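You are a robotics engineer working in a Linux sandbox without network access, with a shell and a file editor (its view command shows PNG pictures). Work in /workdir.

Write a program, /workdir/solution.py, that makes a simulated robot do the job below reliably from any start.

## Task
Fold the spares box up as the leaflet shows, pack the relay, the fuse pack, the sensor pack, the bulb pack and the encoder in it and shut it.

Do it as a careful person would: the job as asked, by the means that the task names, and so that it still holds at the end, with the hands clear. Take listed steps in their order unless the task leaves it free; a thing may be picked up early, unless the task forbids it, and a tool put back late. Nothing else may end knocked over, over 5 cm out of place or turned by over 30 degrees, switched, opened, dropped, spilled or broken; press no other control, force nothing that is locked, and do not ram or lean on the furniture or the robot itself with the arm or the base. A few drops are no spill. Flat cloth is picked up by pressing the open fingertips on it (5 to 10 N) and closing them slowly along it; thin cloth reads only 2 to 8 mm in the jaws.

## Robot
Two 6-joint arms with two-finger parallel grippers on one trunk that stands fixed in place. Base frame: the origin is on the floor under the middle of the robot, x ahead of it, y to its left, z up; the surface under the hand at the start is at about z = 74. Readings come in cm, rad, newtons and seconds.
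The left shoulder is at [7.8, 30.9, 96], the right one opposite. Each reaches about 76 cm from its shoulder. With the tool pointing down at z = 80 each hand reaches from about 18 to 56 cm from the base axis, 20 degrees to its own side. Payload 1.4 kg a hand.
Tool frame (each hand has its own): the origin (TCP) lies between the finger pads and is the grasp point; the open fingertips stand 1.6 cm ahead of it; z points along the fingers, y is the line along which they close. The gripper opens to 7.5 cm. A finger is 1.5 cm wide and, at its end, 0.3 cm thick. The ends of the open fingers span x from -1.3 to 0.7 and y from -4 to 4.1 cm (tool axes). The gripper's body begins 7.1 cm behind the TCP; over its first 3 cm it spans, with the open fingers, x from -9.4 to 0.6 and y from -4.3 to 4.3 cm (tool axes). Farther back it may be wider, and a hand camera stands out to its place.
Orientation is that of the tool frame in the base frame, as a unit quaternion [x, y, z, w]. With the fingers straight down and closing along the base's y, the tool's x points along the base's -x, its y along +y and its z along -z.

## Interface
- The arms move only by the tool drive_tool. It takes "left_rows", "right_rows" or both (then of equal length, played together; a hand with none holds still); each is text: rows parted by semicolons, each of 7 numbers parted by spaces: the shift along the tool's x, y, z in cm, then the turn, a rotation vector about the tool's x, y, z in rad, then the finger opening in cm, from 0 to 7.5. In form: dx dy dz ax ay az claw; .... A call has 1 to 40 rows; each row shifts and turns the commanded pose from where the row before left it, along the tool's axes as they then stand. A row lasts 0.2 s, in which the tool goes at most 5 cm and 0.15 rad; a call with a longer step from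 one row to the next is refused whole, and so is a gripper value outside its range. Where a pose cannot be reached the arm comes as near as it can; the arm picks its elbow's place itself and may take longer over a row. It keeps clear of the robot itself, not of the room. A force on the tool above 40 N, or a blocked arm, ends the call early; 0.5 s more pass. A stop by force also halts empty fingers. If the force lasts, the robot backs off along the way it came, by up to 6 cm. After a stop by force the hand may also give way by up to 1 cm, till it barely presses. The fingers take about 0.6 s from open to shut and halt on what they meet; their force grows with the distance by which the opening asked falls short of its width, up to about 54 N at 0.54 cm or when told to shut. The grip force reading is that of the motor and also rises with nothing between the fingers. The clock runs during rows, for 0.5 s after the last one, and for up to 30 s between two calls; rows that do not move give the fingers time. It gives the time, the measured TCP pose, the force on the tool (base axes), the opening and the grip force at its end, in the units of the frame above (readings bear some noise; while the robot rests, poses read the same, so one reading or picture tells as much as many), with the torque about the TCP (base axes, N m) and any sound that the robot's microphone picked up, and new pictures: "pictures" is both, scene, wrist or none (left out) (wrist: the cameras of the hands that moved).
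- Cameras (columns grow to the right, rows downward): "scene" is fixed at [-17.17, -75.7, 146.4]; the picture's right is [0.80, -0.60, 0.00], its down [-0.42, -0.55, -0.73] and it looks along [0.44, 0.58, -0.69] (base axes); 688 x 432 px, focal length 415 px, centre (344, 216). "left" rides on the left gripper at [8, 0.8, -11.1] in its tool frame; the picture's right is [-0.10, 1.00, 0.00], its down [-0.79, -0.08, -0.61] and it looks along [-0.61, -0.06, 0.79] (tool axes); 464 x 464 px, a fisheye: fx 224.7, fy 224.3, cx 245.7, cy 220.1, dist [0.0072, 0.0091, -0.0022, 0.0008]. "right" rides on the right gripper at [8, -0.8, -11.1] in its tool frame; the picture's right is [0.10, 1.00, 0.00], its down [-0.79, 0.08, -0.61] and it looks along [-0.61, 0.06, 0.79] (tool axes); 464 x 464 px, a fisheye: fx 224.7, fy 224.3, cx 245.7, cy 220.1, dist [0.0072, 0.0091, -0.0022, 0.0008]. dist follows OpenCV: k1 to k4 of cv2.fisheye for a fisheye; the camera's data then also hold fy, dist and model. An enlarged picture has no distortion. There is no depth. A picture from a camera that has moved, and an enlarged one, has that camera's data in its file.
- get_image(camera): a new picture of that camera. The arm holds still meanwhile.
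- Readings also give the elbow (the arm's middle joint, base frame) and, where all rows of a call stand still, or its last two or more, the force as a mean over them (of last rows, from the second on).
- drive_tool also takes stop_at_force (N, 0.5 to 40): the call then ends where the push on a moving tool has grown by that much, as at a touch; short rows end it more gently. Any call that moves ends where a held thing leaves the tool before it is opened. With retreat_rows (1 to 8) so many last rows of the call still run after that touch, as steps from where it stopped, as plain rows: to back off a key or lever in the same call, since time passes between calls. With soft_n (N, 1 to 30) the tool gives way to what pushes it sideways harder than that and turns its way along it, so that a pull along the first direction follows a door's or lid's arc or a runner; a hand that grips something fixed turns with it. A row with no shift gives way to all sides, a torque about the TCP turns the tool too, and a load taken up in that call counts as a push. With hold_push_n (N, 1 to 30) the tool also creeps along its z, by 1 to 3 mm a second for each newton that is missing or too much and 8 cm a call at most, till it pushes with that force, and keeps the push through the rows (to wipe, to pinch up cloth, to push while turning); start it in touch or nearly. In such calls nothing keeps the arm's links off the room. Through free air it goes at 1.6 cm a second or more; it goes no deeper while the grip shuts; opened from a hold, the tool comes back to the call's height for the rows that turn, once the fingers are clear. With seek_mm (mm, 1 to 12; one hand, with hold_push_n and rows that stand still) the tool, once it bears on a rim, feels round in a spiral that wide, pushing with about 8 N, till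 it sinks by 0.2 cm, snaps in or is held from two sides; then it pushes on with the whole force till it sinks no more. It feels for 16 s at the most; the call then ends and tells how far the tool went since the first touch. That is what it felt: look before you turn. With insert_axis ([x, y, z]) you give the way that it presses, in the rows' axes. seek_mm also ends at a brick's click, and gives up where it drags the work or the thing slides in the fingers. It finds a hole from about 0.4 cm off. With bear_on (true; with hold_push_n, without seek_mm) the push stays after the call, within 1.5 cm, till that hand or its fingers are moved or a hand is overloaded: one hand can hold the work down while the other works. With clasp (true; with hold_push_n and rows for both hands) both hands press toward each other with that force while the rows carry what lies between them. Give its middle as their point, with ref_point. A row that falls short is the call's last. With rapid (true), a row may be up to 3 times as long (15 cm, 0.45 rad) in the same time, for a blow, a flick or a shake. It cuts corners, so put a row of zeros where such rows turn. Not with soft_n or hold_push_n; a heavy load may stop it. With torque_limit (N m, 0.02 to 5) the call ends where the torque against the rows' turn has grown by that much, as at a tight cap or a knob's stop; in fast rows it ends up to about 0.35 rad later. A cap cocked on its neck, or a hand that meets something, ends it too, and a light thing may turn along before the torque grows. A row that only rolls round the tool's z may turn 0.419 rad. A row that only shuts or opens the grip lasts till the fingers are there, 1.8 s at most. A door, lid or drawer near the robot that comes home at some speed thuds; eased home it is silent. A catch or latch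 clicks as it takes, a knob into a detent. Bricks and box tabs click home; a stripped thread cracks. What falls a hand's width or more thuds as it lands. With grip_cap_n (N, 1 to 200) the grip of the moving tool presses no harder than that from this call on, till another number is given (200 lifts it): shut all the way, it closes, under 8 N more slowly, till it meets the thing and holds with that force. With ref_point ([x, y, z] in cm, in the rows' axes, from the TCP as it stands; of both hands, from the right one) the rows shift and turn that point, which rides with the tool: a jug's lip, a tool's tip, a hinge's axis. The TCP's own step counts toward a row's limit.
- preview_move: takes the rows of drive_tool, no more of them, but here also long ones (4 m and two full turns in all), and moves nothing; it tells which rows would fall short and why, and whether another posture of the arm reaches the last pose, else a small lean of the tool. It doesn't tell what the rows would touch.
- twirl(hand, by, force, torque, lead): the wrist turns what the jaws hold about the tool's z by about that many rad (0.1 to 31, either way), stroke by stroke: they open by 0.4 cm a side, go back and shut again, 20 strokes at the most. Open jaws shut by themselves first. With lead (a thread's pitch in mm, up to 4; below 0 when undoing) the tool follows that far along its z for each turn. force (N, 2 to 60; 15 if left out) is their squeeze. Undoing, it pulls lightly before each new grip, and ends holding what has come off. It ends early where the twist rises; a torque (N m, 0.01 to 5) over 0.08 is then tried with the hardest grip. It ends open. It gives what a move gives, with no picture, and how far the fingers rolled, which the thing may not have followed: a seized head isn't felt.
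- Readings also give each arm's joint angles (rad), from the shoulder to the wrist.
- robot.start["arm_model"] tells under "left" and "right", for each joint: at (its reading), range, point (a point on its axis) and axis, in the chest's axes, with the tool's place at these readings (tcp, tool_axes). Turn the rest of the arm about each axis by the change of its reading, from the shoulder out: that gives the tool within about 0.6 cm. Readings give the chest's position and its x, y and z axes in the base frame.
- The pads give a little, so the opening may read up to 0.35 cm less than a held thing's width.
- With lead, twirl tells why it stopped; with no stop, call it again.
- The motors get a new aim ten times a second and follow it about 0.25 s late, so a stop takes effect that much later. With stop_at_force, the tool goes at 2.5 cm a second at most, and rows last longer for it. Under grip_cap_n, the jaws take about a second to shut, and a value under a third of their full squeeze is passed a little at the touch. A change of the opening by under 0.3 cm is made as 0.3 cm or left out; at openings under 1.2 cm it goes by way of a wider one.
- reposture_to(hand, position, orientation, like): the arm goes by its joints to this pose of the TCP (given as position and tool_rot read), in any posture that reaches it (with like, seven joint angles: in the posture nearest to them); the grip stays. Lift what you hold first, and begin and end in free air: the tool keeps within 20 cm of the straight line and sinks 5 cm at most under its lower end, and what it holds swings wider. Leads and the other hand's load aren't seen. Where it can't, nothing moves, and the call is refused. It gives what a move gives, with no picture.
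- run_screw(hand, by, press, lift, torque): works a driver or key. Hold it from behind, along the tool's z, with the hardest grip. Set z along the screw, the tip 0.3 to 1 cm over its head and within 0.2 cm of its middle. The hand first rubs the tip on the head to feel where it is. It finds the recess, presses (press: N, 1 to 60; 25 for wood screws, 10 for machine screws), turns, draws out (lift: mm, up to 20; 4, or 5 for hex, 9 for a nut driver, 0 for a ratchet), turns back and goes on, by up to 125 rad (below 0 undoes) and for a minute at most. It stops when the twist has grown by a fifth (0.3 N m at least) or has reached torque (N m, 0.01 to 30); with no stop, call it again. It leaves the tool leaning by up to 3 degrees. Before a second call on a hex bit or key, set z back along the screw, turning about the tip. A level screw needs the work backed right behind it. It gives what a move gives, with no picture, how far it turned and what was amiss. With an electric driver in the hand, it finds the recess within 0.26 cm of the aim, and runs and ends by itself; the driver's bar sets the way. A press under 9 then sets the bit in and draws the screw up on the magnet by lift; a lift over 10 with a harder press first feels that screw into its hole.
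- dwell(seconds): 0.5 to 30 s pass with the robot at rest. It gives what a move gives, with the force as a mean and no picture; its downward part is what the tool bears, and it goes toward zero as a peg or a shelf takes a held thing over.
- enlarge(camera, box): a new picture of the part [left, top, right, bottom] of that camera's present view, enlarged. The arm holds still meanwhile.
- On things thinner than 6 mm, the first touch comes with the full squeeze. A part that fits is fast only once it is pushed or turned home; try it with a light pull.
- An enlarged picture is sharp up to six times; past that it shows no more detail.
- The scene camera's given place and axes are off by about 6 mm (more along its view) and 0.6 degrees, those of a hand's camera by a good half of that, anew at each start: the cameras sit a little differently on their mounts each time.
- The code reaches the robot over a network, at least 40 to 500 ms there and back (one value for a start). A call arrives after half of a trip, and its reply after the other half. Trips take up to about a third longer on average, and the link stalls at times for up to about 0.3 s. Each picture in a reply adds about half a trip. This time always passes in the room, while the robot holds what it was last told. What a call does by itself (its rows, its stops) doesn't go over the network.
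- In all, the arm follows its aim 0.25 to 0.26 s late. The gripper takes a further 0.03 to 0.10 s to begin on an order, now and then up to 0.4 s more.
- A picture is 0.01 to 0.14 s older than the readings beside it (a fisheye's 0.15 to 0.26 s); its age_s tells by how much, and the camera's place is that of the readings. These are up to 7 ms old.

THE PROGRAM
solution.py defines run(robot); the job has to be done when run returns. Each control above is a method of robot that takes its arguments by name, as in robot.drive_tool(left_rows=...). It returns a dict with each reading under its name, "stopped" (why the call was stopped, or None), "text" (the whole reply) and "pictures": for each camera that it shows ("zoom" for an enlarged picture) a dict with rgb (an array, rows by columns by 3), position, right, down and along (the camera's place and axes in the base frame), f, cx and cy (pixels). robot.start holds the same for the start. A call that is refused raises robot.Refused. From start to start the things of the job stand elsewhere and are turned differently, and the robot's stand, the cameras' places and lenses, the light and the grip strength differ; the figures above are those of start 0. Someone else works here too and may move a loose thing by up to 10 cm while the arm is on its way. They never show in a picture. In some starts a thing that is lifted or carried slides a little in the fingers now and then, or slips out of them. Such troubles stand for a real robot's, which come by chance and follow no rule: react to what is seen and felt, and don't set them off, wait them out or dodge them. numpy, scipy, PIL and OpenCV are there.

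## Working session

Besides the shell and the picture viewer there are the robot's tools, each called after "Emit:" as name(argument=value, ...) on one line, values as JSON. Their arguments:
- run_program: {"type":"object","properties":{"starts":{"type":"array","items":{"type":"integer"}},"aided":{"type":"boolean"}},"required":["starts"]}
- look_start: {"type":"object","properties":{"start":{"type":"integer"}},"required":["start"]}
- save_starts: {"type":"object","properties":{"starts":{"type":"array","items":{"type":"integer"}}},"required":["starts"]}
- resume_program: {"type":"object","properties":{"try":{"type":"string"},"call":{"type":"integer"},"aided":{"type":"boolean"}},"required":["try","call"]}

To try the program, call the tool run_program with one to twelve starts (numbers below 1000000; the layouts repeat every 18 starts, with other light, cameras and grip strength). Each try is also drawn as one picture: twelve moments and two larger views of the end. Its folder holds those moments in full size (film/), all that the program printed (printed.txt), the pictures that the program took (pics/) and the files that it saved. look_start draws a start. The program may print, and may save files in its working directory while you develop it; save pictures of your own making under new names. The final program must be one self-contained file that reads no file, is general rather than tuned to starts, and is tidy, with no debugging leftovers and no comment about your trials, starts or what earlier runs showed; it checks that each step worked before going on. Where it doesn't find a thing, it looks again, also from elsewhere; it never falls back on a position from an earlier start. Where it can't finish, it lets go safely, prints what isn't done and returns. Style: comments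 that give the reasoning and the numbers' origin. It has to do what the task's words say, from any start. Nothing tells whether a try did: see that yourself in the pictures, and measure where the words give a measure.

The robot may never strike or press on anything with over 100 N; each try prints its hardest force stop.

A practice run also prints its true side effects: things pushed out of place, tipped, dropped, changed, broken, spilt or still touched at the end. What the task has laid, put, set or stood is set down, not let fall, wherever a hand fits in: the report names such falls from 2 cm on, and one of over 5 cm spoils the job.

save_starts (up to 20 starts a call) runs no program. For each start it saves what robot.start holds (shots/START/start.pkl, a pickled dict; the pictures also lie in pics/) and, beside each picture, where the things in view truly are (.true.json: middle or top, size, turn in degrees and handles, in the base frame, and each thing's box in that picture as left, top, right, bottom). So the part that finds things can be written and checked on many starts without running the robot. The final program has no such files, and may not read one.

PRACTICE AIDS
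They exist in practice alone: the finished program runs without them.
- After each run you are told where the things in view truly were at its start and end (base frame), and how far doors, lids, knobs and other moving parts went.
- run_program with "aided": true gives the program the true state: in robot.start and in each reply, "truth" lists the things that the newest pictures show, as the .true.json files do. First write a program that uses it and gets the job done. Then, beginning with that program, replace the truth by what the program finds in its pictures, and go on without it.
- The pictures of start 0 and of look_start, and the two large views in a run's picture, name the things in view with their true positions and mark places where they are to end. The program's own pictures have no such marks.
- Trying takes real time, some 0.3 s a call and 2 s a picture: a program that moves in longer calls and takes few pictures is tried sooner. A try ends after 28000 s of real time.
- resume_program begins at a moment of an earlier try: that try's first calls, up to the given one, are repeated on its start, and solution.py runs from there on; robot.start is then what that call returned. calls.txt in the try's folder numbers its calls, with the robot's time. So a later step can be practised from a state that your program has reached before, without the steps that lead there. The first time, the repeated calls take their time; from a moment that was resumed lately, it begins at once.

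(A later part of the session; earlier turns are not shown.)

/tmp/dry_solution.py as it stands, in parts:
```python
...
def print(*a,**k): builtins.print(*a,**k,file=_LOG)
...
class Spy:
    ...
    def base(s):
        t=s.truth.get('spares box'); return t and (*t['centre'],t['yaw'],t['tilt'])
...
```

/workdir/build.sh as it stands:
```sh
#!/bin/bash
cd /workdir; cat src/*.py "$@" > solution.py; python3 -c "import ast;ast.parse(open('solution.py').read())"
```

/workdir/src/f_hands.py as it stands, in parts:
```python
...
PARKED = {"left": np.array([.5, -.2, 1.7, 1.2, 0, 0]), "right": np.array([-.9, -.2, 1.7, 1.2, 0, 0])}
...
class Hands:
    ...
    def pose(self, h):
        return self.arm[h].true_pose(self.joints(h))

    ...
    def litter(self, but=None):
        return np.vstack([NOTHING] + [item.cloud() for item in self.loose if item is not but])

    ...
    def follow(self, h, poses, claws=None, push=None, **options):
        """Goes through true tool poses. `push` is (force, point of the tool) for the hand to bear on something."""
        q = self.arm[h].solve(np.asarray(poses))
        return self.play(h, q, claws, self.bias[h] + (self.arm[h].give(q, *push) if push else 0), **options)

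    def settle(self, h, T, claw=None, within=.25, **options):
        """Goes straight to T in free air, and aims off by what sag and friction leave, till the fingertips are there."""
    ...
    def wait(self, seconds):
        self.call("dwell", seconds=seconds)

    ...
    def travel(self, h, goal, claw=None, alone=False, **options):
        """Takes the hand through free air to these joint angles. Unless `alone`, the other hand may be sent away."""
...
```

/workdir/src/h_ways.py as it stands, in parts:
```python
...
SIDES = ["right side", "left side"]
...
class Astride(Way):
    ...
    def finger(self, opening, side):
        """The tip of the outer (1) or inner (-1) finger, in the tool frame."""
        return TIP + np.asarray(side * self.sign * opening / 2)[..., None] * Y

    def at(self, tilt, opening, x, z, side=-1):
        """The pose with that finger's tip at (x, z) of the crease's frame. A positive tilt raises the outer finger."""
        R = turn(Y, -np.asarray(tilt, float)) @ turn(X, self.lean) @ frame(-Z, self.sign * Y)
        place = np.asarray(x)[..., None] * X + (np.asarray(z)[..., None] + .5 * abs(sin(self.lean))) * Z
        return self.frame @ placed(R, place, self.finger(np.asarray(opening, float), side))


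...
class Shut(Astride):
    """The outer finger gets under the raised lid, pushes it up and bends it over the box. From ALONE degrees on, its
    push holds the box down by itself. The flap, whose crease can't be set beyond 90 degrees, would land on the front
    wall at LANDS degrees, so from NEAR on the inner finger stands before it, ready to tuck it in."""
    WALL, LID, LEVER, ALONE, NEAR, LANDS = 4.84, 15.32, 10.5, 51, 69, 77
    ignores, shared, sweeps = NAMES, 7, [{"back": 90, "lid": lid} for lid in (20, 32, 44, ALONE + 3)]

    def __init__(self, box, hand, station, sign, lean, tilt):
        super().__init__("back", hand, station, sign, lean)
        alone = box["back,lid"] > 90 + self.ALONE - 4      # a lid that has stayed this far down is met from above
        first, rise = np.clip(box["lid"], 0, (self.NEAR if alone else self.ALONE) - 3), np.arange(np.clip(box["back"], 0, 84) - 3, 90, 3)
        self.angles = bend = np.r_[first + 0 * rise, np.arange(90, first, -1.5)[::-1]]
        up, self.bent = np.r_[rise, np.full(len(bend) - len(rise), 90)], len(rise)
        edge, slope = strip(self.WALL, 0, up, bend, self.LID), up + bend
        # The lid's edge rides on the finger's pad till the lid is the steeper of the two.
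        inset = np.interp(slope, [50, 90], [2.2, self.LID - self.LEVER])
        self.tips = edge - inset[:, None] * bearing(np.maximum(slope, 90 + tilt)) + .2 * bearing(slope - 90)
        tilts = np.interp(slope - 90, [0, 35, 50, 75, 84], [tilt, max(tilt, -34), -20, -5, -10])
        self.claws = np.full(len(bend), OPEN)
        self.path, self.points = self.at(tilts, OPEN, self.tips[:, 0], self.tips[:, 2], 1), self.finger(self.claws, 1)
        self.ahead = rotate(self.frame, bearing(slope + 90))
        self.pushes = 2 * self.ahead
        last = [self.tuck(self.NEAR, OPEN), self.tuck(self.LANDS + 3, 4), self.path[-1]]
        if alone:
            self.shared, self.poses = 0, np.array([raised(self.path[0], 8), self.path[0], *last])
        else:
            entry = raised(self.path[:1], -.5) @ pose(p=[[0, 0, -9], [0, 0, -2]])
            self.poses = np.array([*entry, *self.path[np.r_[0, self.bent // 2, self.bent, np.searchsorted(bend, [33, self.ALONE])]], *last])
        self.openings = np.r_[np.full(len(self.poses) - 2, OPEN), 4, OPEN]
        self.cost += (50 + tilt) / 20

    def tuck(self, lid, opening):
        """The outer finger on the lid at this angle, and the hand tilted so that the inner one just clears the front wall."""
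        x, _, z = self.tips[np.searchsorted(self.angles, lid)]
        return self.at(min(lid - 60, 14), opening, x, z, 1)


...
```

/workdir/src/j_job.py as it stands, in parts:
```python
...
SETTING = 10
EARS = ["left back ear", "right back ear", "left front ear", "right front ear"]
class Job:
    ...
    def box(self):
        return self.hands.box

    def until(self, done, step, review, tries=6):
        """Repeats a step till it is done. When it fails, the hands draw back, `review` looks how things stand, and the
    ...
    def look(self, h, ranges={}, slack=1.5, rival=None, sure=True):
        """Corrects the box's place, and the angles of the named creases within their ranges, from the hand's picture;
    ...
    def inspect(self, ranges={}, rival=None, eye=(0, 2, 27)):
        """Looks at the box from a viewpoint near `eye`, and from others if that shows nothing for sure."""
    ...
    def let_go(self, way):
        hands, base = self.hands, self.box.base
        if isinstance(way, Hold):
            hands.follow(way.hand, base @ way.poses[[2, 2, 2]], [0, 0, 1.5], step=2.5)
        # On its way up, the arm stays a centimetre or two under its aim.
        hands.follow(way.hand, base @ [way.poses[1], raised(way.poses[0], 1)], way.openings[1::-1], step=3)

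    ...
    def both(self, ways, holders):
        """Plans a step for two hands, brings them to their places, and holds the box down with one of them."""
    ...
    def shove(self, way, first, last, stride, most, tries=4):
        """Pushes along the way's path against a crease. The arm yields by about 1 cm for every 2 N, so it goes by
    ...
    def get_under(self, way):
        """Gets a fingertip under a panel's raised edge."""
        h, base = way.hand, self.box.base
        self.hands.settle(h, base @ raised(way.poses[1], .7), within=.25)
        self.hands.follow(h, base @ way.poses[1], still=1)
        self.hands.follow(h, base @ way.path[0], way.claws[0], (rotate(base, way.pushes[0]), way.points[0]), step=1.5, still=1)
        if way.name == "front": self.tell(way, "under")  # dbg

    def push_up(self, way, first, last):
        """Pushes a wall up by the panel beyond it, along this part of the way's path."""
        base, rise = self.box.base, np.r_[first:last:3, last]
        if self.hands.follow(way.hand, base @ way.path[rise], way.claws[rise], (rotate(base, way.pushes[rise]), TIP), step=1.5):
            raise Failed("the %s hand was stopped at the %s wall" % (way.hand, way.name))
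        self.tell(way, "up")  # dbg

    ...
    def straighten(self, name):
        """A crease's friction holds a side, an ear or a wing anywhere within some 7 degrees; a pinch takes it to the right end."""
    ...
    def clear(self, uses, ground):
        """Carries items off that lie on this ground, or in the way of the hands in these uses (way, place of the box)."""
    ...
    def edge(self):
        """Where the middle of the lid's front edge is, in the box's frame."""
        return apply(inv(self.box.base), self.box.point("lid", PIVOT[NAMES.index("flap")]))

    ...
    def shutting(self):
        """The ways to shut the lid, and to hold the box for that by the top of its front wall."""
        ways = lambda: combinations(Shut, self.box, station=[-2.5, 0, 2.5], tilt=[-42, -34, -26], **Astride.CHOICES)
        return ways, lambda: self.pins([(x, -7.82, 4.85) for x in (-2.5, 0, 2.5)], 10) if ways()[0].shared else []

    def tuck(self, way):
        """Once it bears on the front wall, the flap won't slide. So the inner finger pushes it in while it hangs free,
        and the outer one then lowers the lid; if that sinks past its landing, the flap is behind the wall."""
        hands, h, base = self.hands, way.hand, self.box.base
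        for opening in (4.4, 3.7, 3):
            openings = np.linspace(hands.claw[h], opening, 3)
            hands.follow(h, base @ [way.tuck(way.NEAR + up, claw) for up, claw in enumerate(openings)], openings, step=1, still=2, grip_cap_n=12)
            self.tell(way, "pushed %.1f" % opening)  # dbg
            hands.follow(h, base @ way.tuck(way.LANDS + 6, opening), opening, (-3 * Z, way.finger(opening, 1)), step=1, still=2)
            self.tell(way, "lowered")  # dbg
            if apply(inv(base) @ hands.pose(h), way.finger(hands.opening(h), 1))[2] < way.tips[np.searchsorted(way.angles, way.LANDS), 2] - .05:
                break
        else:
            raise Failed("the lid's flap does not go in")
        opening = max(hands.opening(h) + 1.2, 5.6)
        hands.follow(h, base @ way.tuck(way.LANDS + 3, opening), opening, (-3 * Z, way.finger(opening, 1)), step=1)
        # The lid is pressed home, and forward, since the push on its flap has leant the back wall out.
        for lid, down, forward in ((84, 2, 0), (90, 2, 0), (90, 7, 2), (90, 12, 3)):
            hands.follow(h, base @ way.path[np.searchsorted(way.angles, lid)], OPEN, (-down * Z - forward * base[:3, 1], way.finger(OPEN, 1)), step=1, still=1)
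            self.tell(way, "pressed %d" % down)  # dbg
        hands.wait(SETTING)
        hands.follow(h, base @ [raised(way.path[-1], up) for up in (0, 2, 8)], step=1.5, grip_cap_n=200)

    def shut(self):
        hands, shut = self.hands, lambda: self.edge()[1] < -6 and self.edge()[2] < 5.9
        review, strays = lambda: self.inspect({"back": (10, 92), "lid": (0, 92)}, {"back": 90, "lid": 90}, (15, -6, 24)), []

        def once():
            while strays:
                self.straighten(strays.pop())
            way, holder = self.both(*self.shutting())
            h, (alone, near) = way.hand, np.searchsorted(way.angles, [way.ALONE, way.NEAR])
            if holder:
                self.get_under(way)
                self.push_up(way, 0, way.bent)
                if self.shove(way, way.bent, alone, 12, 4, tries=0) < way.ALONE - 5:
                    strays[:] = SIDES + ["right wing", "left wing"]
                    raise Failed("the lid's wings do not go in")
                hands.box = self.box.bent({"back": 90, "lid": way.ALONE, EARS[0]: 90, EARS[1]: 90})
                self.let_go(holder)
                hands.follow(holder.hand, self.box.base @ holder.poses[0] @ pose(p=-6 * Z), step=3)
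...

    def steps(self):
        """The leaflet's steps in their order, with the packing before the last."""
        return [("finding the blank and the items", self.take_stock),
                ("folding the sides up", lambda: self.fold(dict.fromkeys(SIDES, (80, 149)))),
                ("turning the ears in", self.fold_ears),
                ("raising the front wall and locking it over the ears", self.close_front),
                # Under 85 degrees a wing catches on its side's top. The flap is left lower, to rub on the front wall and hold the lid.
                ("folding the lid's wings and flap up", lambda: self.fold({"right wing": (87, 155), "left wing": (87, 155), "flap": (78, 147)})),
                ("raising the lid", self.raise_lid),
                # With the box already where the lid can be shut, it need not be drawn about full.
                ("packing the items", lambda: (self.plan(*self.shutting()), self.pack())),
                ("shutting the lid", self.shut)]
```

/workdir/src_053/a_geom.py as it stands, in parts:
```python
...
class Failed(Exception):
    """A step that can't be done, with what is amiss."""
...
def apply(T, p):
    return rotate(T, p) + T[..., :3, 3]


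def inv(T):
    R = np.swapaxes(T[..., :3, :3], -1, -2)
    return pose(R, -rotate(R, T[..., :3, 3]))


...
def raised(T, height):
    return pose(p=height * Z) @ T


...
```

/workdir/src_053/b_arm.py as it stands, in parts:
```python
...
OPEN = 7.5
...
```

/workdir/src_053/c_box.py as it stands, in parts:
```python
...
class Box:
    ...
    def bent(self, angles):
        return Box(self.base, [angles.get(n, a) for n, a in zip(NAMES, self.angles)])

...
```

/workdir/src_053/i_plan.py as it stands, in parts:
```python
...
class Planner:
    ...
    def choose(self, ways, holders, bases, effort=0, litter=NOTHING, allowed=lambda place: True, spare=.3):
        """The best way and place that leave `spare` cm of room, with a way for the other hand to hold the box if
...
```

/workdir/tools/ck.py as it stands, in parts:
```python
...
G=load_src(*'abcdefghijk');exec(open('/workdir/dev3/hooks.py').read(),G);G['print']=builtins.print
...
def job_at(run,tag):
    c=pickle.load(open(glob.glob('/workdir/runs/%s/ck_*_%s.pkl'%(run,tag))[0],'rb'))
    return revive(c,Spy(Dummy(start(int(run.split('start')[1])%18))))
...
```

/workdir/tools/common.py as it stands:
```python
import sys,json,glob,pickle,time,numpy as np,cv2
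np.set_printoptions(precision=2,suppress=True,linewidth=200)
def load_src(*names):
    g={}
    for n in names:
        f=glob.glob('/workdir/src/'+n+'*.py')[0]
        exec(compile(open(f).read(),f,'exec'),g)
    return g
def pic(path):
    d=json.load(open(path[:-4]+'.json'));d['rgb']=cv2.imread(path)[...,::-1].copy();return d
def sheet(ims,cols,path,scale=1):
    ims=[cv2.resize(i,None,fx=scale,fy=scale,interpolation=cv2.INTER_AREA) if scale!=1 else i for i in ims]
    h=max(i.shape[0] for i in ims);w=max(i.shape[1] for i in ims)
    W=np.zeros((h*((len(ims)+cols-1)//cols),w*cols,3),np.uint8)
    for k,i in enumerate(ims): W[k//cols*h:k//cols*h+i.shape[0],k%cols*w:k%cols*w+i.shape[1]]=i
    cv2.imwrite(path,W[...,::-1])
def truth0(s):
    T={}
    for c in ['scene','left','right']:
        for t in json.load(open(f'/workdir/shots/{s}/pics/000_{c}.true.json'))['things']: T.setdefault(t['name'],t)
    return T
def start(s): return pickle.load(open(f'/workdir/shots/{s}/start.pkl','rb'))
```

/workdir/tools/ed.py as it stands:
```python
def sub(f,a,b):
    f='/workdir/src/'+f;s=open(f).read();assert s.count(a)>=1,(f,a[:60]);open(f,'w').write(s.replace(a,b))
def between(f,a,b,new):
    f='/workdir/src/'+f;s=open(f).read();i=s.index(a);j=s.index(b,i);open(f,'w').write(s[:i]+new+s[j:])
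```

```bash
cd /workdir && cat tools/ck.py; cat src/i_plan.py; ls runs/053_start9 | head -30
```

```text
# loads a checkpoint of a real run as a job that can plan
import sys,pickle,glob,os,builtins
from common import *
os.makedirs('/tmp/ck',exist_ok=True);os.chdir('/tmp/ck')
G=load_src(*'abcdefghijk');exec(open('/workdir/dev3/hooks.py').read(),G);G['print']=builtins.print
globals().update({k:v for k,v in G.items() if not k.startswith('__') and k not in('start','run','look','save')})
class Dummy:
    def __init__(s,st): s.start=st;s.Refused=Exception
def job_at(run,tag):
    c=pickle.load(open(glob.glob('/workdir/runs/%s/ck_*_%s.pkl'%(run,tag))[0],'rb'))
    return revive(c,Spy(Dummy(start(int(run.split('start')[1])%18))))
def survey_views(run):
    job=job_at(run,'s1');arms=job.hands.arm;n=int(glob.glob('/workdir/runs/%s/ck_*_s1.pkl'%run)[0].split('_')[-2]);V=[]
    st=start(int(run.split('start')[1])%18);b=[arms[h].balls(arms[h].joints(st[h+'_joint angles']),OPEN) for h in HANDS]
    for f in sorted(glob.glob('/workdir/runs/%s/pics/*.png'%run))[3:]:
        k=int(os.path.basename(f)[:3]);cam=f.split('_')[-1][:-4];p=pic(f)
        if k>n: break
        if k==1: V.append(View(p,camera_pose(p),np.vstack([x[0] for x in b]),np.concatenate([x[1] for x in b])+2))
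        elif cam!='scene' and k>4:
            a=arms[cam];cal=a.cal;a.cal=0*cal;q=a.solve(camera_pose(p)@inv(a.mount));a.cal=cal
            c,r=a.balls(q,OPEN);V.append(View(p,a.camera(q),c,r+.5))
    return job,V


# ---------------------------------------------------------------------------------------------------- planning
Plan = namedtuple("Plan", "way holder place cost")


class Planner:
    """Chooses among the ways to do a step, and among the places that the box or an item could be taken to."""
    FOOTING = 4.5                      # a step may shift the box by some cm, so its weight keeps this far from the table's edge

    def __init__(self, hands):
        self.hands, self.spurned = hands, []             # the keys of the ways that have failed

    def blame(self, way):
        """What a way pays for failures: 2 for each of its own, and less for those of ways that differ in some choices."""
        return sum(2 * np.prod([1 if a == b else .2 if isinstance(a, str) else .6 for a, b in zip(key, way.key)])
                   for key in self.spurned if key[0] == way.key[0])

    def costs(self, ways, bases, margin=5):
        """[way, place]: low for a plain way with stiff postures, far from the joints' stops and near where the arm is;
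        infinite if it comes within `margin` degrees of a stop, meets the room, can't push hard enough or would bear on air."""
        table, chunk = np.full((len(ways), len(bases)), np.inf), 1 + 20000 // max(len(bases), 1)
        for h, arm in self.hands.arm.items():
            own = [k for k, way in enumerate(ways) if way.hand == h]
            for some in (np.array(own[k:k + chunk]) for k in range(0, len(own), chunk)):
                poses, stands, force, least = (np.array([getattr(ways[k], name) for k in some]) for name in ("poses", "stands", "force", "least"))
                cost = np.array([ways[k].cost + self.blame(ways[k]) for k in some])
                w, b = np.nonzero((lookup(self.hands.room.inland, apply(bases[:, None], stands[:, None])) > 1).all(-1))
                for key in (1, -2):                      # two key poses rule out most pairs
                    fits = arm.room(arm.solve(bases[b] @ poses[w, key])) > margin
                    w, b = w[fits], b[fits]
                    fits = (self.hands.room.gap(apply((bases[b] @ poses[w, key])[:, None], PALM[:, :3])) > PALM[:, 3]).all(1)
                    w, b = w[fits], b[fits]
                q = arm.solve(bases[b, None] @ poses[w])
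                room, soft = arm.room(q).min(1), arm.softness(q[:, 1:]).max(1)
                total = cost[w] + 10 / np.maximum(room, 4) + (soft * force[w] / 10) ** 2 + .2 * norm(q[:, 0] - self.hands.joints(h))
                table[some[w], b] = np.where((room > margin) & (soft * least[w] < arm.LEAD), total, np.inf)
        return table

    def ranked(self, ways, base, margin=5):
        """The ways that are possible at this place, cheapest first."""
        costs = self.costs(ways, base[None], margin)[:, 0]
        return [ways[k] for k in np.argsort(costs) if costs[k] < np.inf]

    def postures(self, way, base):
        """The way's postures and openings, and its aims too: the robot keeps those off itself, and a push puts them
        some cm aside."""
        arm = self.hands.arm[way.hand]
        q = arm.solve(base @ way.poses)
        return np.vstack([q, q + arm.give(q, -way.force * Z, TIP)]), np.tile(way.openings, 2)

    def gap(self, way, base, litter=NOTHING, box=None):
        """The least room that a way leaves to the room, the litter, the box (at `base` unless given) and the joints' stops."""
        arm, (q, openings) = self.hands.arm[way.hand], self.postures(way, base)
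        cloud = np.vstack([(box or Box(base, self.hands.box.angles)).cloud(way.ignores), litter])
        centres, radii = arm.balls(q, openings)
        return min((to_platform(centres) - radii).min() - 1, (np.minimum(q - arm.low, arm.high - q).min() - .02) * 20,
                   self.hands.clearance(way.hand, q[:len(q) // 2], way.openings, cloud[cloud[:, 2] > TABLE + .6], tips=False).min())

    def mate(self, way, holders, costs, base, litter, spare):
        """The number of the cheapest holder that keeps 1.5 cm from the working arm, and off the panels that it moves.
        Holders that don't fit at this place at all get an infinite cost."""
        arm, fit = self.hands.arm[OTHER[way.hand]], [k for k in np.argsort(costs) if costs[k] < np.inf and holders[k].hand != way.hand]
        centres, radii = self.hands.arm[way.hand].balls(*(part[:way.shared] for part in self.postures(way, base)))
        centres, radii = centres.reshape(-1, 3), np.tile(radii + 1.2 + spare, len(centres))
        gap = lambda c, r, centres, radii: (cdist(c.reshape(-1, 3), centres) - radii).min(1).reshape(c.shape[:-1]) - r
        still = list(itertools.compress(NAMES, ~CARRIES[NAMES.index(way.name)]))
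        swept = np.vstack([Box(base, self.hands.box.angles).bent(angles).cloud(still) for angles in way.sweeps] + [np.zeros(3)])
        for first in range(0, min(len(fit), 600), 100):
            some = np.array(fit[first:first + 100])
            c, r = arm.balls(arm.solve(base @ np.array([holders[k].poses[-1] for k in some])), 0)
            free = gap(c, r, centres, radii).min(1) > 0
            for k in some[free][gap(c[free], r, swept, 0).min(1, initial=np.inf) > 0][:12]:
                if self.gap(holders[k], base, litter) < spare:
                    costs[k] = np.inf
                    continue
                balls = arm.balls(*self.postures(holders[k], base))
                if gap(*balls, centres, radii).min() > 0 and (not way.shared or gap(*balls, swept, 0).min() > 0):
                    return k
        return None

    def choose(self, ways, holders, bases, effort=0, litter=NOTHING, allowed=lambda place: True, spare=.3):
        """The best way and place that leave `spare` cm of room, with a way for the other hand to hold the box if
        `holders` are given."""
        margin = 3 + 7 * spare             # near the end of the reach, a cm moves a joint by some 7 degrees
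        own, second = self.costs(ways, bases, margin) + effort, {}
        rank = own.copy()
        if holders:                        # a sample of the holders tells roughly how well each place can be held
            some = holders[::1 + len(holders) * len(bases) // 200000]
            rough = self.costs(some, bases, margin)
            for h in HANDS:
                rank[[w.hand == h for w in ways]] += rough[[w.hand != h for w in some]].min(0, initial=np.inf)
        budget = 2500
        while budget > 0 and np.isfinite(rank.min(initial=np.inf)):
            w, b = np.unravel_index(rank.argmin(), rank.shape)
            rank[w, b], budget = np.inf, budget - 1
            rank[w] += .05                 # so that one hopeless way, or place, doesn't use up all the tries
            rank[:, b] += .02
            if self.gap(ways[w], bases[b], litter) < spare:
                continue
            if not allowed(b):
                rank[:, b] = np.inf
                continue
            if not holders:
                return Plan(ways[w], None, b, own[w, b])
            if b not in second:
                second[b] = self.costs(holders, bases[b:b + 1], margin)[:, 0]
            k = self.mate(ways[w], holders, second[b], bases[b], litter, spare)
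            if k is not None:
                return Plan(ways[w], holders[k], b, own[w, b] + second[b][k])
            budget -= 20
            rank[w] += .15
        return None

    def grips(self, walls=SIDES, force=0.0, height=2.2, stations=(-3, 0, 3), sway=0):
        # The locked front leaves a side 3 degrees of play, and one that is left leaning in would catch the lid's wing.
        box = self.hands.box
        return combinations(Hold, name=[n for n in walls if box[n] > 50], hand=HANDS, station=stations, sign=[1, -1],
                            lean=range(-36, 37, 12), force=[force], height=[height], slant=[4 * (box["front"] >= 80)], sway=[sway])

    def sweep(self, goal):
        """The ground that the box covers on its way to `goal`."""
        box = self.hands.box
        cloud = np.vstack([Box(base, box.angles).cloud() for base in blend(box.base, goal, np.linspace(0, 1, 7))])
        return cloud[cloud[:, 2] < TABLE + 5.5] * [1, 1, 0] + TABLE * Z

    def footing(self, bases):
        """How far the box's base and its centre of weight are from the table's edge, were it at these places."""
        box = self.hands.box
        return np.min([lookup(self.hands.room.inland, apply(bases, p)) for p in (np.zeros(3), apply(inv(box.base), box.cloud().mean(0)))], 0)

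    def places(self):
        """Where the box can be drawn to by a standing wall, beginning with where it is: the places, the effort for
        each, and a function that gives the grip for one of them."""
        room, box = self.hands.room, self.hands.box
        grips = [way for way in self.ranked(self.grips(), box.base) if self.gap(way, box.base) > .3][:60]
        # Only while the box lies about crosswise before the robot can the hands get at all of its parts.
        steps = np.array(list(itertools.product(np.arange(26, 51, 1.5), np.arange(-27.5, 11, 2.5), range(-35, 36, 7))))
        steps -= [*box.base[:2, 3], wrapped(2 * heading(box.base)) / 2]
        moved = lambda d: pose(turn(Z, heading(box.base) + d[:, 2]), box.base[:3, 3] + d * [1, 1, 0])
        rim, cloud = (apply(inv(box.base), p) for p in (apply(box.panels()[RIM_PANEL[::3]], RIM[::3]), box.cloud()))
        # The box's weight stays well on the table, and on its way it keeps 1.5 cm from all that has to stay.
        steps = steps[self.footing(moved(steps)) > 6]
        least = min(1.5, room.gap(apply(box.base, rim)).min())
        for part in (1, .75, .5, .25):
            steps = steps[room.gap(apply(moved(part * steps)[:, None], rim)).min(1) >= least - (part < 1) * .5]
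        cost = np.maximum(self.costs(grips, moved(steps)), self.costs(grips, moved(steps / 2))) + self.costs(grips, box.base[None])
        effort = norm(steps * [1, 1, .3]) / 12 + .2 * cost.min(0, initial=np.inf) + .4 * np.maximum(9 - self.footing(moved(steps)), 0)
        low, way = cKDTree(cloud[cloud[:, 2] < 5.5] * [1, 1, 0]), inv(np.array([moved(part * steps) for part in np.linspace(1, .2, 5)]))
        for item in self.hands.loose:
            effort += item.bother * (low.query(apply(way, item.T[:3, 3]) * [1, 1, 0], distance_upper_bound=9)[0].min(0) < item.size[0] / 2 + 2)
        keep = np.isfinite(effort)
        bases, cost = np.concatenate([box.base[None], moved(steps[keep])]), cost[:, keep]

        def grip(place):
            ends = blend(box.base, bases[place], [.5, 1])
            return next((grips[k] for k in np.argsort(cost[:, place - 1])[:8]
                         if cost[k, place - 1] < np.inf and min(self.gap(grips[k], base) for base in ends) > .5), None)

        return bases, np.r_[0 if self.footing(box.base) > self.FOOTING else np.inf, effort[keep]], grip

    def spots(self, item, zone=NOTHING):
        """Poses on the table at which an item lies clear of everything, and a cost for each: it is better off far from
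        the box and the `zone`, with 1.5 cm more room than it needs, and where several pictures have shown bare table."""
        room, p = self.hands.room, GRID[::4, ::4].reshape(-1, 3)
        p = p[np.min([norm((p - arm.foot)[:, :2]) for arm in self.hands.arm.values()], 0) < 68]
        apart = lambda cloud: cdist(p[:, :2], cloud[:, :2]).min(1, initial=np.inf) - item.size[0] / 2
        free = apart(np.vstack([self.hands.box.cloud(), zone]))
        spare = np.min([lookup(room.inland, p) - 2.5, lookup(room.to_things, p) - 4, lookup(room.to_tall, p) - 5.5,
                        free - 1.8, apart(self.hands.litter(item)) - 2], 0)
        effort = np.maximum(15 - free, 0) / 4 + 2 * (lookup(room.to_doubt, p) < 4) + 3 * np.maximum(1.5 - spare, 0)
        return pose(turn(Z, np.arange(0, 360, 45.0)[:, None]), p[spare > 0]).reshape(-1, 4, 4), np.tile(effort[spare > 0], 8)

    def carries(self, item):
        return combinations(Carry, item, hand=HANDS, lengthwise=[0, 1] if item.size[1] < item.size[0] < 6 else [0],
                            lean=[-47, -40, -30, -15, 0, 15, 30, 40, 47], spare=[3, 1.6])

    def landing(self, item, way, goals, costs, boxed):
        """The number of the cheapest goal at which this grip can set the item down. In the box the fingers need room
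        only to let go; on the table, to take the item again."""
        parting, litter = Carry(item, *way.key[1:-1], spare=1 if boxed else 3), self.hands.litter(item)
        return next((k for k in np.argsort(costs)[:120]
                     if costs[k] < np.inf and self.gap(parting, goals[k], litter, self.hands.box) > (-.1 if boxed else 1)), None)

    def transfer(self, item, goals, effort=0, boxed=False):
        """The best grip that can take the item up and set it down at one of the goals: the way, its turn against the
        item, and the goal. A pack that is gripped up to 18 degrees askew turns square as the fingers close."""
        box, litter, grips = self.hands.box, self.hands.litter(item), self.carries(item)
        yaws = np.arange(0, 360, 15.0) if item.name == "encoder" else np.array([0, 180, 18, -18, 162, 198.0])
        turns = pose(turn(Z, yaws))
        up = self.costs(grips, item.T @ turns, 3) + (item.name != "encoder") * (yaws % 180 > 0)
        grips, up = list(itertools.compress(grips, np.isfinite(up).any(1))), up[np.isfinite(up).any(1)]
        down = self.costs(grips, goals, 5 if boxed else 10) + effort
        for g in np.argsort(up.min(1, initial=np.inf) + down.min(1, initial=np.inf)):
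            s = next((k for k in np.argsort(up[g]) if up[g, k] < np.inf and self.gap(grips[g], item.T @ turns[k], litter, box) > .1), None)
            t = None if s is None else self.landing(item, grips[g], goals, down[g], boxed)
            if t is not None:
                return grips[g], turns[s], goals[t]
        return None

    def by_way(self, item, slots):
        """A transfer to a spot on the table from which another grip can take the item on to one of the slots."""
        grips, (goals, effort) = self.carries(item), self.spots(item)
        grips = [way for way, costs in zip(grips, self.costs(grips, slots, 8)) if self.landing(item, way, slots, costs, True) is not None]
        costs = self.costs(grips, goals, 10) + effort / 3
        best = costs.min(0, initial=np.inf)
        good = [k for k in np.argsort(best)[:600] if self.landing(item, grips[costs[:, k].argmin()], goals[[k]], best[[k]], False) == 0] if grips else []
        return self.transfer(item, goals[good], best[good])
calls.txt
ck_135_s2.pkl
ck_244_s3.pkl
ck_383_s4.pkl
ck_40_s1.pkl
ck_583_s5.pkl
ck_607_s6.pkl
ck_728_s7.pkl
ck_825_s8.pkl
film
film.png
log.txt
look_043.pkl
look_053.pkl
look_063.pkl
look_073.pkl
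look_083.pkl
look_094.pkl
look_096.pkl
look_108.pkl
look_121.pkl
look_131.pkl
look_133.pkl
look_135.pkl
look_141.pkl
look_144.pkl
look_159.pkl
look_164.pkl
look_167.pkl
look_181.pkl
```

```bash
cd /workdir/tools && export OMP_NUM_THREADS=1 OPENBLAS_NUM_THREADS=1 && cat > /tmp/x.py <<'E'
from ck import *
import time
for s in (0,2,7,8,9,10,11,13,14,15,23):
    job=job_at('053_start%d'%s,'s7')
    out=[]
    for extra in (0,6,11,16):
        def tuck(self,lid,opening,extra=extra):
            x,_,z=self.tips[np.searchsorted(self.angles,lid)]
            return self.at(np.interp(lid,[69,72,80],[9+extra,max(12,9+extra),14]),opening,x,z,1)
        G['Shut'].tuck=tuck
        w,hh=job.shutting()
        p=job.planner.choose(w(),hh(),job.box.base[None],litter=job.hands.litter())
        out.append('%s'%(p and ('%.1f'%p.cost,p.way.key[1:])  ,))
    print(s,*out,sep='\n    ',flush=True)
E
PYTHONPATH=.:$PYTHONPATH python /tmp/x.py
```

```text
0
    ('4.8', (-2.5, -42, 'right', -1, 15))
    ('4.8', (-2.5, -42, 'right', -1, 15))
    ('5.0', (0, -42, 'right', -1, 15))
    ('5.1', (0, -42, 'right', -1, 15))
2
    ('4.7', (2.5, -42, 'right', -1, 30))
    ('4.7', (2.5, -42, 'right', -1, 30))
    ('4.7', (2.5, -42, 'right', -1, 30))
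    ('4.7', (2.5, -42, 'right', -1, 30))
7
    ('5.3', (-2.5, -42, 'right', -1, 30))
    ('5.3', (-2.5, -42, 'right', -1, 30))
    ('5.3', (-2.5, -42, 'right', -1, 30))
    ('5.3', (-2.5, -42, 'right', -1, 30))
8
    ('4.4', (2.5, -42, 'right', -1, 0))
    ('4.8', (0, -42, 'right', -1, 15))
    ('4.9', (0, -42, 'right', -1, 15))
    ('5.3', (0, -42, 'right', -1, 15))
9
    ('4.7', (2.5, -42, 'right', -1, 15))
    ('5.1', (-2.5, -42, 'right', -1, 30))
    ('6.1', (-2.5, -42, 'right', -1, 30))
    None
10
    ('4.3', (2.5, -42, 'right', -1, 15))
    ('4.3', (2.5, -42, 'right', -1, 15))
    ('4.3', (2.5, -42, 'right', -1, 15))
    ('4.4', (2.5, -42, 'right', -1, 15))
11
    ('4.6', (2.5, -42, 'right', -1, 15))
    ('4.6', (2.5, -42, 'right', -1, 15))
    ('4.6', (2.5, -42, 'right', -1, 15))
    ('4.6', (2.5, -42, 'right', -1, 15))
13
    ('4.6', (2.5, -42, 'right', -1, 15))
    ('4.6', (2.5, -42, 'right', -1, 15))
    ('4.6', (2.5, -42, 'right', -1, 15))
    ('4.6', (2.5, -42, 'right', -1, 15))
14
    ('5.2', (2.5, -42, 'right', -1, 15))
    ('5.2', (2.5, -42, 'right', -1, 15))
    ('5.2', (2.5, -42, 'right', -1, 15))
    ('5.2', (2.5, -42, 'right', -1, 15))
15
    ('5.2', (-2.5, -42, 'right', -1, 30))
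    ('5.2', (-2.5, -42, 'right', -1, 30))
    ('5.2', (-2.5, -42, 'right', -1, 30))
    ('5.2', (-2.5, -42, 'right', -1, 30))
23
    ('4.7', (2.5, -42, 'right', -1, 15))
    ('4.7', (2.5, -42, 'right', -1, 15))
    ('4.7', (2.5, -42, 'right', -1, 15))
    ('4.7', (2.5, -42, 'right', -1, 15))
```

```bash
cd /workdir/tools && cat > /tmp/x.py <<'E'
from ed import *
sub('h_ways.py','4.84, 15.32, 10.5, 51, 69, 77','4.84, 15.32, 11, 51, 69, 77')
sub('h_ways.py','''        """The outer finger on the lid at this angle, and the hand tilted so that the inner one just clears the front wall."""
        x, _, z = self.tips[np.searchsorted(self.angles, lid)]
        return self.at(min(lid - 60, 14), opening, x, z, 1)''','''        """The outer finger on the lid at this angle, and the hand tilted so that the inner one just clears the front wall:
        a push high on the flap would press the lid down instead of bending the flap."""
        x, _, z = self.tips[np.searchsorted(self.angles, lid)]
        return self.at(np.interp(lid, [self.NEAR, self.LANDS + 3], [19, 14]), opening, x, z, 1)''')
sub('h_ways.py','self.tuck(self.LANDS + 3, 4), self.path[-1]]','self.tuck(self.LANDS + 3, 4), self.path[-1]]')
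between('j_job.py','    def tuck(self, way):','    def steps(self):','''    def tuck(self, way):
        """Once it bears on the front wall, the flap won't slide. So the inner finger pushes it in while it hangs free,
        and the outer one then lowers the lid; if that sinks past its landing, the flap is behind the wall."""
        hands, h, base = self.hands, way.hand, self.box.base
        for opening in (4, 3.6, 3.2):
            openings = np.linspace(OPEN, opening, 3)
            hands.follow(h, base @ [way.tuck(way.NEAR, claw) for claw in openings], openings, step=1, still=2, grip_cap_n=12)
            self.tell(way, "pushed %.1f" % opening)  # dbg
            hands.follow(h, base @ way.tuck(way.LANDS + 6, opening), opening, (-3 * Z, way.finger(opening, 1)), step=1, still=2)
            self.tell(way, "lowered")  # dbg
            if apply(inv(base) @ hands.pose(h), way.finger(hands.opening(h), 1))[2] < way.tips[np.searchsorted(way.angles, way.LANDS), 2] - .05:
                opening = max(hands.opening(h) + 1.2, 5.2)
                return hands.follow(h, base @ way.tuck(way.LANDS + 3, opening), opening, (-3 * Z, way.finger(opening, 1)), step=1)
            hands.follow(h, base @ [way.tuck(way.LANDS - 3, 5.5), way.tuck(way.NEAR - 3, OPEN)], [5.5, OPEN], step=1, still=2)
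        raise Failed("the lid's flap does not go in")

    def press_home(self, way):
        """Presses the lid down, and forward, since the push on its flap has leant the back wall out."""
        hands, h, base = self.hands, way.hand, self.box.base
        for lid, down, forward in ((84, 2, 0), (90, 2, 0), (90, 7, 2), (90, 12, 3)):
            hands.follow(h, base @ way.path[np.searchsorted(way.angles, lid)], OPEN, (-down * Z - forward * base[:3, 1], way.finger(OPEN, 1)), step=1, still=1)
            self.tell(way, "pressed %d" % down)  # dbg
        hands.wait(SETTING)
        hands.follow(h, base @ [raised(way.path[-1], up) for up in (0, 2, 8)], step=1.5, grip_cap_n=200)

    def shut(self):
        hands, shut = self.hands, lambda: self.edge()[1] < -6 and self.edge()[2] < 5.9
        review, strays = lambda: self.inspect({"back": (10, 92), "lid": (0, 92)}, {"back": 90, "lid": 90}, (15, -6, 24)), []
        tucked = lambda: self.box["back,lid"] > 90 + Shut.LANDS + 3

        def once():
            while strays:
                self.straighten(strays.pop())
            way, holder = self.both(*self.shutting())
            h, (alone, near), ajar = way.hand, np.searchsorted(way.angles, [way.ALONE, way.NEAR]), tucked()
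            if holder:
                self.get_under(way)
                self.push_up(way, 0, way.bent)
                strays[:] = SIDES + ["right wing", "left wing"]            # what can stop the lid on its way down
                if self.shove(way, way.bent, alone, 12, 4, tries=0) < way.ALONE - 5:
                    raise Failed("the lid's wings do not go in")
                hands.box = self.box.bent({"back": 90, "lid": way.ALONE, EARS[0]: 90, EARS[1]: 90})
                self.let_go(holder)
                hands.follow(holder.hand, self.box.base @ holder.poses[0] @ pose(p=-6 * Z), step=3)
                hands.travel(holder.hand, PARKED[holder.hand], alone=True)
                self.look(h, {"lid": (35, 65)}, 2)
            else:
                hands.settle(h, self.box.base @ way.path[0])
            self.shove(way, alone if holder else 0, near, 6, 3, tries=1)
            if not ajar:
                hands.box = self.box.bent({"back": 90, "lid": way.NEAR})
            for _ in range(2):
                self.look(h, {"lid": (40, 90)}, 1)
                if self.box["back,lid"] < 90 + way.NEAR - 12:
                    raise Failed("the lid does not go down")
                hands.settle(h, self.box.base @ way.tuck(way.NEAR, OPEN), within=.2)
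            self.tell(way, "tilted")  # dbg
            strays.clear()
            if not (ajar and tucked()):
                self.tuck(way)
            self.press_home(way)
            hands.box = self.box.bent({"back": 90, "lid": 90})
            review()
            if not shut():
                raise Failed("the lid does not stay shut")

        self.until(shut, once, review)

''')
sub('j_job.py','"flap": (78, 147)','"flap": (72, 137)')
E
PYTHONPATH=.:$PYTHONPATH python /tmp/x.py; cat ed.py; grep -n "def steps" -B3 -A3 ../src/j_job.py; cd ..; for s in 0 2 7 8 9 10 11 13 14 15 23; do grep -E "flap" runs/053_start$s/log.txt | grep -vE "FAILED|Raise" | tail -4 | cut -c1-200; echo; done
```

```text
def sub(f,a,b):
    f='/workdir/src/'+f;s=open(f).read();assert s.count(a)>=1,(f,a[:60]);open(f,'w').write(s.replace(a,b))
def between(f,a,b,new):
    f='/workdir/src/'+f;s=open(f).read();i=s.index(a);j=s.index(b,i);open(f,'w').write(s[:i]+new+s[j:])
729-
730-        self.until(shut, once, review)
731-
732:    def steps(self):
733-        """The leaflet's steps in their order, with the packing before the last."""
734-        return [("finding the blank and the items", self.take_stock),
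735-                ("folding the sides up", lambda: self.fold(dict.fromkeys(SIDES, (80, 149)))),
  T[778 1838s]  (40.0, -17.9, 74.1, 167.0, 0) top=84 flap=92 inner=95 front=89 lid=88 Rfe=90 Lwing=90 Lside=89 Rwing=88
  T[780 1839s]  (40.0, -17.9, 74.1, 167.0, 0) top=84 inner=95 flap=89 front=89 lid=92 Rfe=90 Lwing=90 Lside=90 Rwing=88
  T[782 1841s]  (40.0, -17.9, 74.1, 167.0, 0) top=84 inner=95 flap=88 front=89 lid=92 Rfe=90 Lwing=90 Lside=90 Rwing=88
  look[786 1859s] r ok d [-0.27  0.26  0.05] 0.5 at [ 40.3 -16.9] 169 true (40.0, -17.9, 74.1, 167.0, 0) front=87/89 top=88/84 inner=90/95 back=89/87 lid=89/91 flap=86/89 Rside=92/90 Rfe=88/90? Rbe=90

  T[1095 2479s]  (44.4, -3.3, 74.1, -161.0, 0) top=80 lid=92 inner=99 flap=88 Rfe=90 front=90 Rwing=88 Rside=90 Rbe=93
  T[1097 2481s]  (44.4, -3.3, 74.1, -161.0, 0) top=80 lid=92 inner=99 flap=88 Rfe=90 front=90 Rwing=88 Rside=90 Rbe=94
  T[1099 2483s]  (44.4, -3.3, 74.1, -161.0, 0) top=80 lid=92 inner=99 flap=88 Rfe=90 front=90 Rwing=88 Rside=90 Rbe=94
  look[1103 2501s] r ok d [ 0.37 -1.29  0.08] -1.5 at [45.6 -3.4] -162 true (44.4, -3.3, 74.1, -161.0, 0) front=94/90 top=89/80 inner=90/99 back=83/87 lid=95/91 flap=88/88 Rside=92/90 Rfe=89/90? Rbe=9

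  T[742 1881s]  (36.3, -15.0, 74.1, -177.0, 0) top=83 flap=87 lid=92 inner=96 front=89 Rwing=89 Rside=90 Lwing=89 Lside=90
  T[744 1883s]  (36.3, -15.0, 74.1, -177.0, 0) top=83 inner=96 flap=87 lid=93 front=89 Rwing=89 Rside=90 Lwing=89 Lside=90
  T[746 1886s]  (36.3, -15.0, 74.1, -177.0, 0) top=83 inner=96 flap=88 lid=92 front=89 Rwing=89 Lwing=89 Rside=90 Lside=90
  look[750 1903s] r ok d [-0.21 -1.66 -0.05] 0.9 at [ 36.5 -14.4] -175 true (36.3, -15.0, 74.1, -177.0, 0) front=91/89 top=87/83 inner=90/96 back=85/87 lid=93/92 flap=88/88 Rside=93/90 Rfe=85/90? Rbe=

  T[706 1525s]  (40.5, -11.1, 74.1, 166.0, 0) top=84 flap=89 lid=91 inner=95 front=89 Rfe=90 Rwing=88 Rside=89 Lwing=88
  T[708 1526s]  (40.5, -11.1, 74.1, 166.0, 0) top=84 inner=95 flap=88 lid=92 front=89 Rfe=90 Rwing=88 Rside=90 Lwing=88
  T[710 1527s]  (40.5, -11.1, 74.1, 166.0, 0) top=84 inner=95 flap=88 lid=92 front=89 Rfe=90 Rwing=88 Rside=90 Lwing=88
  look[714 1544s] r ok d [-0.01 -1.44  0.09] -0.5 at [ 40.5 -10.6] 167 true (40.5, -11.1, 74.1, 166.0, 0) front=88/89? top=89/84 inner=90/95 back=90/87 lid=89/91 flap=86/88 Rside=93/90 Rfe=89/90 Rbe=9

  T[816 1844s]  (44.0, -3.4, 74.1, 167.0, 0) lid=92 top=83 inner=96 flap=88 front=89 Rfe=90 Rwing=88 Rside=90 Lwing=89
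  T[818 1846s]  (44.0, -3.4, 74.1, 167.0, 0) lid=92 top=83 inner=96 flap=88 front=89 Rfe=90 Rwing=88 Rside=90 Lwing=89
  T[820 1847s]  (44.0, -3.3, 74.1, 167.0, 0) lid=92 top=83 inner=96 flap=88 front=89 Rfe=90 Rwing=88 Rside=90 Lwing=89
  look[825 1869s] l ok d [ 0.32 -0.89 -0.04] -0.3 at [43.1 -4. ] 166 true (44.0, -3.3, 74.1, 167.0, 0) front=87/89 top=87/83 inner=91/96 back=91/87 lid=89/91 flap=88/89 Rside=93/90 Rfe=89/90 Rbe=90/89

  T[799 1793s]  (39.7, -5.7, 74.1, 180.0, 0) top=85 lid=94 inner=94 flap=86 front=89 Rwing=88 Lwing=89 Rside=90 Lside=90
  T[801 1795s]  (39.7, -5.7, 74.1, 180.0, 0) top=85 lid=93 inner=94 flap=88 front=89 Rwing=88 Lwing=89 Rside=90 Lside=90
  T[803 1797s]  (39.7, -5.7, 74.1, 180.0, 0) top=85 lid=92 inner=94 flap=88 front=89 Rwing=88 Lwing=89 Rside=90 Lside=90
  look[808 1819s] l ok d [ 0.   -1.32 -0.05] -0.5 at [37.7 -6.2] 179 true (39.7, -5.6, 74.1, 180.0, 0) front=88/89 top=88/85 inner=90/94 back=89/87 lid=90/91 flap=84/88 Rside=92/90 Rfe=89/90? Rbe=90/8

  T[786 1716s]  (38.0, -10.0, 74.1, -176.0, 0) top=84 lid=92 flap=88 inner=96 front=89 Rwing=88 Rside=91 back=89 Rbe=90
  T[788 1718s]  (38.0, -10.0, 74.1, -176.0, 0) top=84 lid=92 inner=96 flap=88 front=89 Rwing=88 Rside=91 back=90 Rbe=90
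  T[790 1719s]  (38.0, -10.0, 74.1, -176.0, 0) top=84 lid=92 inner=96 flap=88 front=89 Rwing=88 Rside=91 back=90 Rbe=90
  look[794 1736s] r ok d [ 0.48 -1.3   0.12] -2.2 at [37.6 -9.9] -176 true (38.0, -10.0, 74.1, -176.0, 0) front=90/89 top=88/84 inner=90/96 back=88/88 lid=91/92 flap=83/88 Rside=93/91 Rfe=85/90? Rbe=9

  T[766 1925s]  (39.9, -8.2, 74.1, -171.0, 0) top=84 flap=91 inner=96 front=89 Rfe=90 lid=89 Rwing=89 Rside=89 Lwing=90
  T[768 1928s]  (39.9, -8.2, 74.1, -171.0, 0) top=84 flap=90 inner=96 front=89 Rfe=90 lid=91 Rwing=89 Rside=89 Lwing=90
  T[770 1930s]  (39.9, -8.2, 74.1, -171.0, 0) top=84 inner=96 flap=88 front=89 Rfe=90 lid=92 Rwing=89 Rside=90 Lwing=90
  look[774 1948s] r ok d [0.11 0.02 0.1 ] -0.1 at [39.1 -8.4] -171 true (39.9, -8.2, 74.1, -171.0, 0) front=90/89 top=88/84 inner=90/96 back=88/87 lid=91/91 flap=87/88 Rside=93/90 Rfe=84/90? Rbe=90/89

  T[790 1733s]  (40.5, -17.8, 74.1, 173.0, 0) top=84 flap=89 lid=91 inner=95 front=89 Rfe=90 Rwing=88 Rside=89 Rbe=90
  T[792 1734s]  (40.5, -17.8, 74.1, 173.0, 0) top=84 inner=95 flap=88 lid=92 front=89 Rfe=90 Rwing=88 Rside=90 Rbe=92
  T[794 1736s]  (40.5, -17.8, 74.1, 173.0, 0) top=84 inner=95 flap=88 lid=92 front=89 Rfe=90 Rwing=88 Rside=90 Rbe=92
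  look[798 1752s] r ok d [ 0.02 -1.36  0.02] -0.7 at [ 39.8 -18.2] 173 true (40.5, -17.8, 74.1, 173.0, 0) front=89/89 top=88/84 inner=90/95 back=90/18? lid=90/92 flap=80/88 Rside=90/90 Rfe=88/90 Rbe=9

  T[939 1994s]  (39.5, -0.6, 74.1, -162.0, 0) top=80 flap=87 inner=99 lid=93 front=90 Rwing=88 Rside=91 Rbe=90
  T[941 1995s]  (39.5, -0.6, 74.1, -162.0, 0) top=80 inner=99 flap=88 lid=92 front=90 Rwing=88 Rside=91 Rbe=90
  T[943 1997s]  (39.5, -0.6, 74.1, -162.0, 0) top=80 inner=99 flap=88 lid=92 front=90 Rwing=88 Rside=91 Rbe=90
  look[947 2013s] r ok d [ 0.3  -0.48  0.04] -1.8 at [39.5 -2.1] -165 true (39.5, -0.6, 74.1, -162.0, 0) front=87/90 top=86/80 inner=90/99 back=89/87 lid=89/91 flap=89/88 Rside=92/91 Rfe=88/90? Rbe=90

  T[766 1688s]  (38.1, -4.1, 74.1, -176.0, 0) top=83 lid=95 flap=85 inner=96 front=89 Rwing=88 Rside=90 Rbe=90 back=88
  T[768 1690s]  (38.1, -4.1, 74.1, -176.0, 0) top=83 lid=92 inner=96 flap=88 front=89 Rwing=88 Rside=90 Rbe=90 back=90
  T[770 1691s]  (38.1, -4.1, 74.1, -176.0, 0) top=83 lid=92 inner=96 flap=89 front=89 Rwing=88 Rside=90 Rbe=90 back=90
  look[774 1707s] r ok d [ 0.22 -1.87 -0.07] -3.4 at [38.4 -3.4] -175 true (38.1, -4.1, 74.1, -176.0, 0) front=92/89 top=88/83 inner=90/96 back=85/87 lid=93/91 flap=88/88 Rside=93/90 Rfe=88/90? Rbe=90
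```

```bash
cd /workdir && ./build.sh dev3/hooks.py && cd tools && export OMP_NUM_THREADS=1 OPENBLAS_NUM_THREADS=1 && (timeout 250 python dry.py 053_start9 053_start4 2>&1 | tail -12 | cut -c1-200) & (cd /workdir/tools; sleep 1; export OMP_NUM_THREADS=1 OPENBLAS_NUM_THREADS=1; timeout 250 python dry.py 053_start2 053_start15 2>&1 | tail -12 | cut -c1-200); wait
```

```text
053_start9 ok t=1232 maxcpu 10 draws 5 carries 7 rakes 1 fails 0 room 0
053_start4 Failed("the hands can't get to the box") t=650 maxcpu 7 draws 5 carries 3 rakes 0 fails 8 room 0
053_start2 ok t=1368 maxcpu 7 draws 8 carries 10 rakes 1 fails 0 room 0
053_start15 ok t=1406 maxcpu 18 draws 8 carries 9 rakes 1 fails 0 room 0
```

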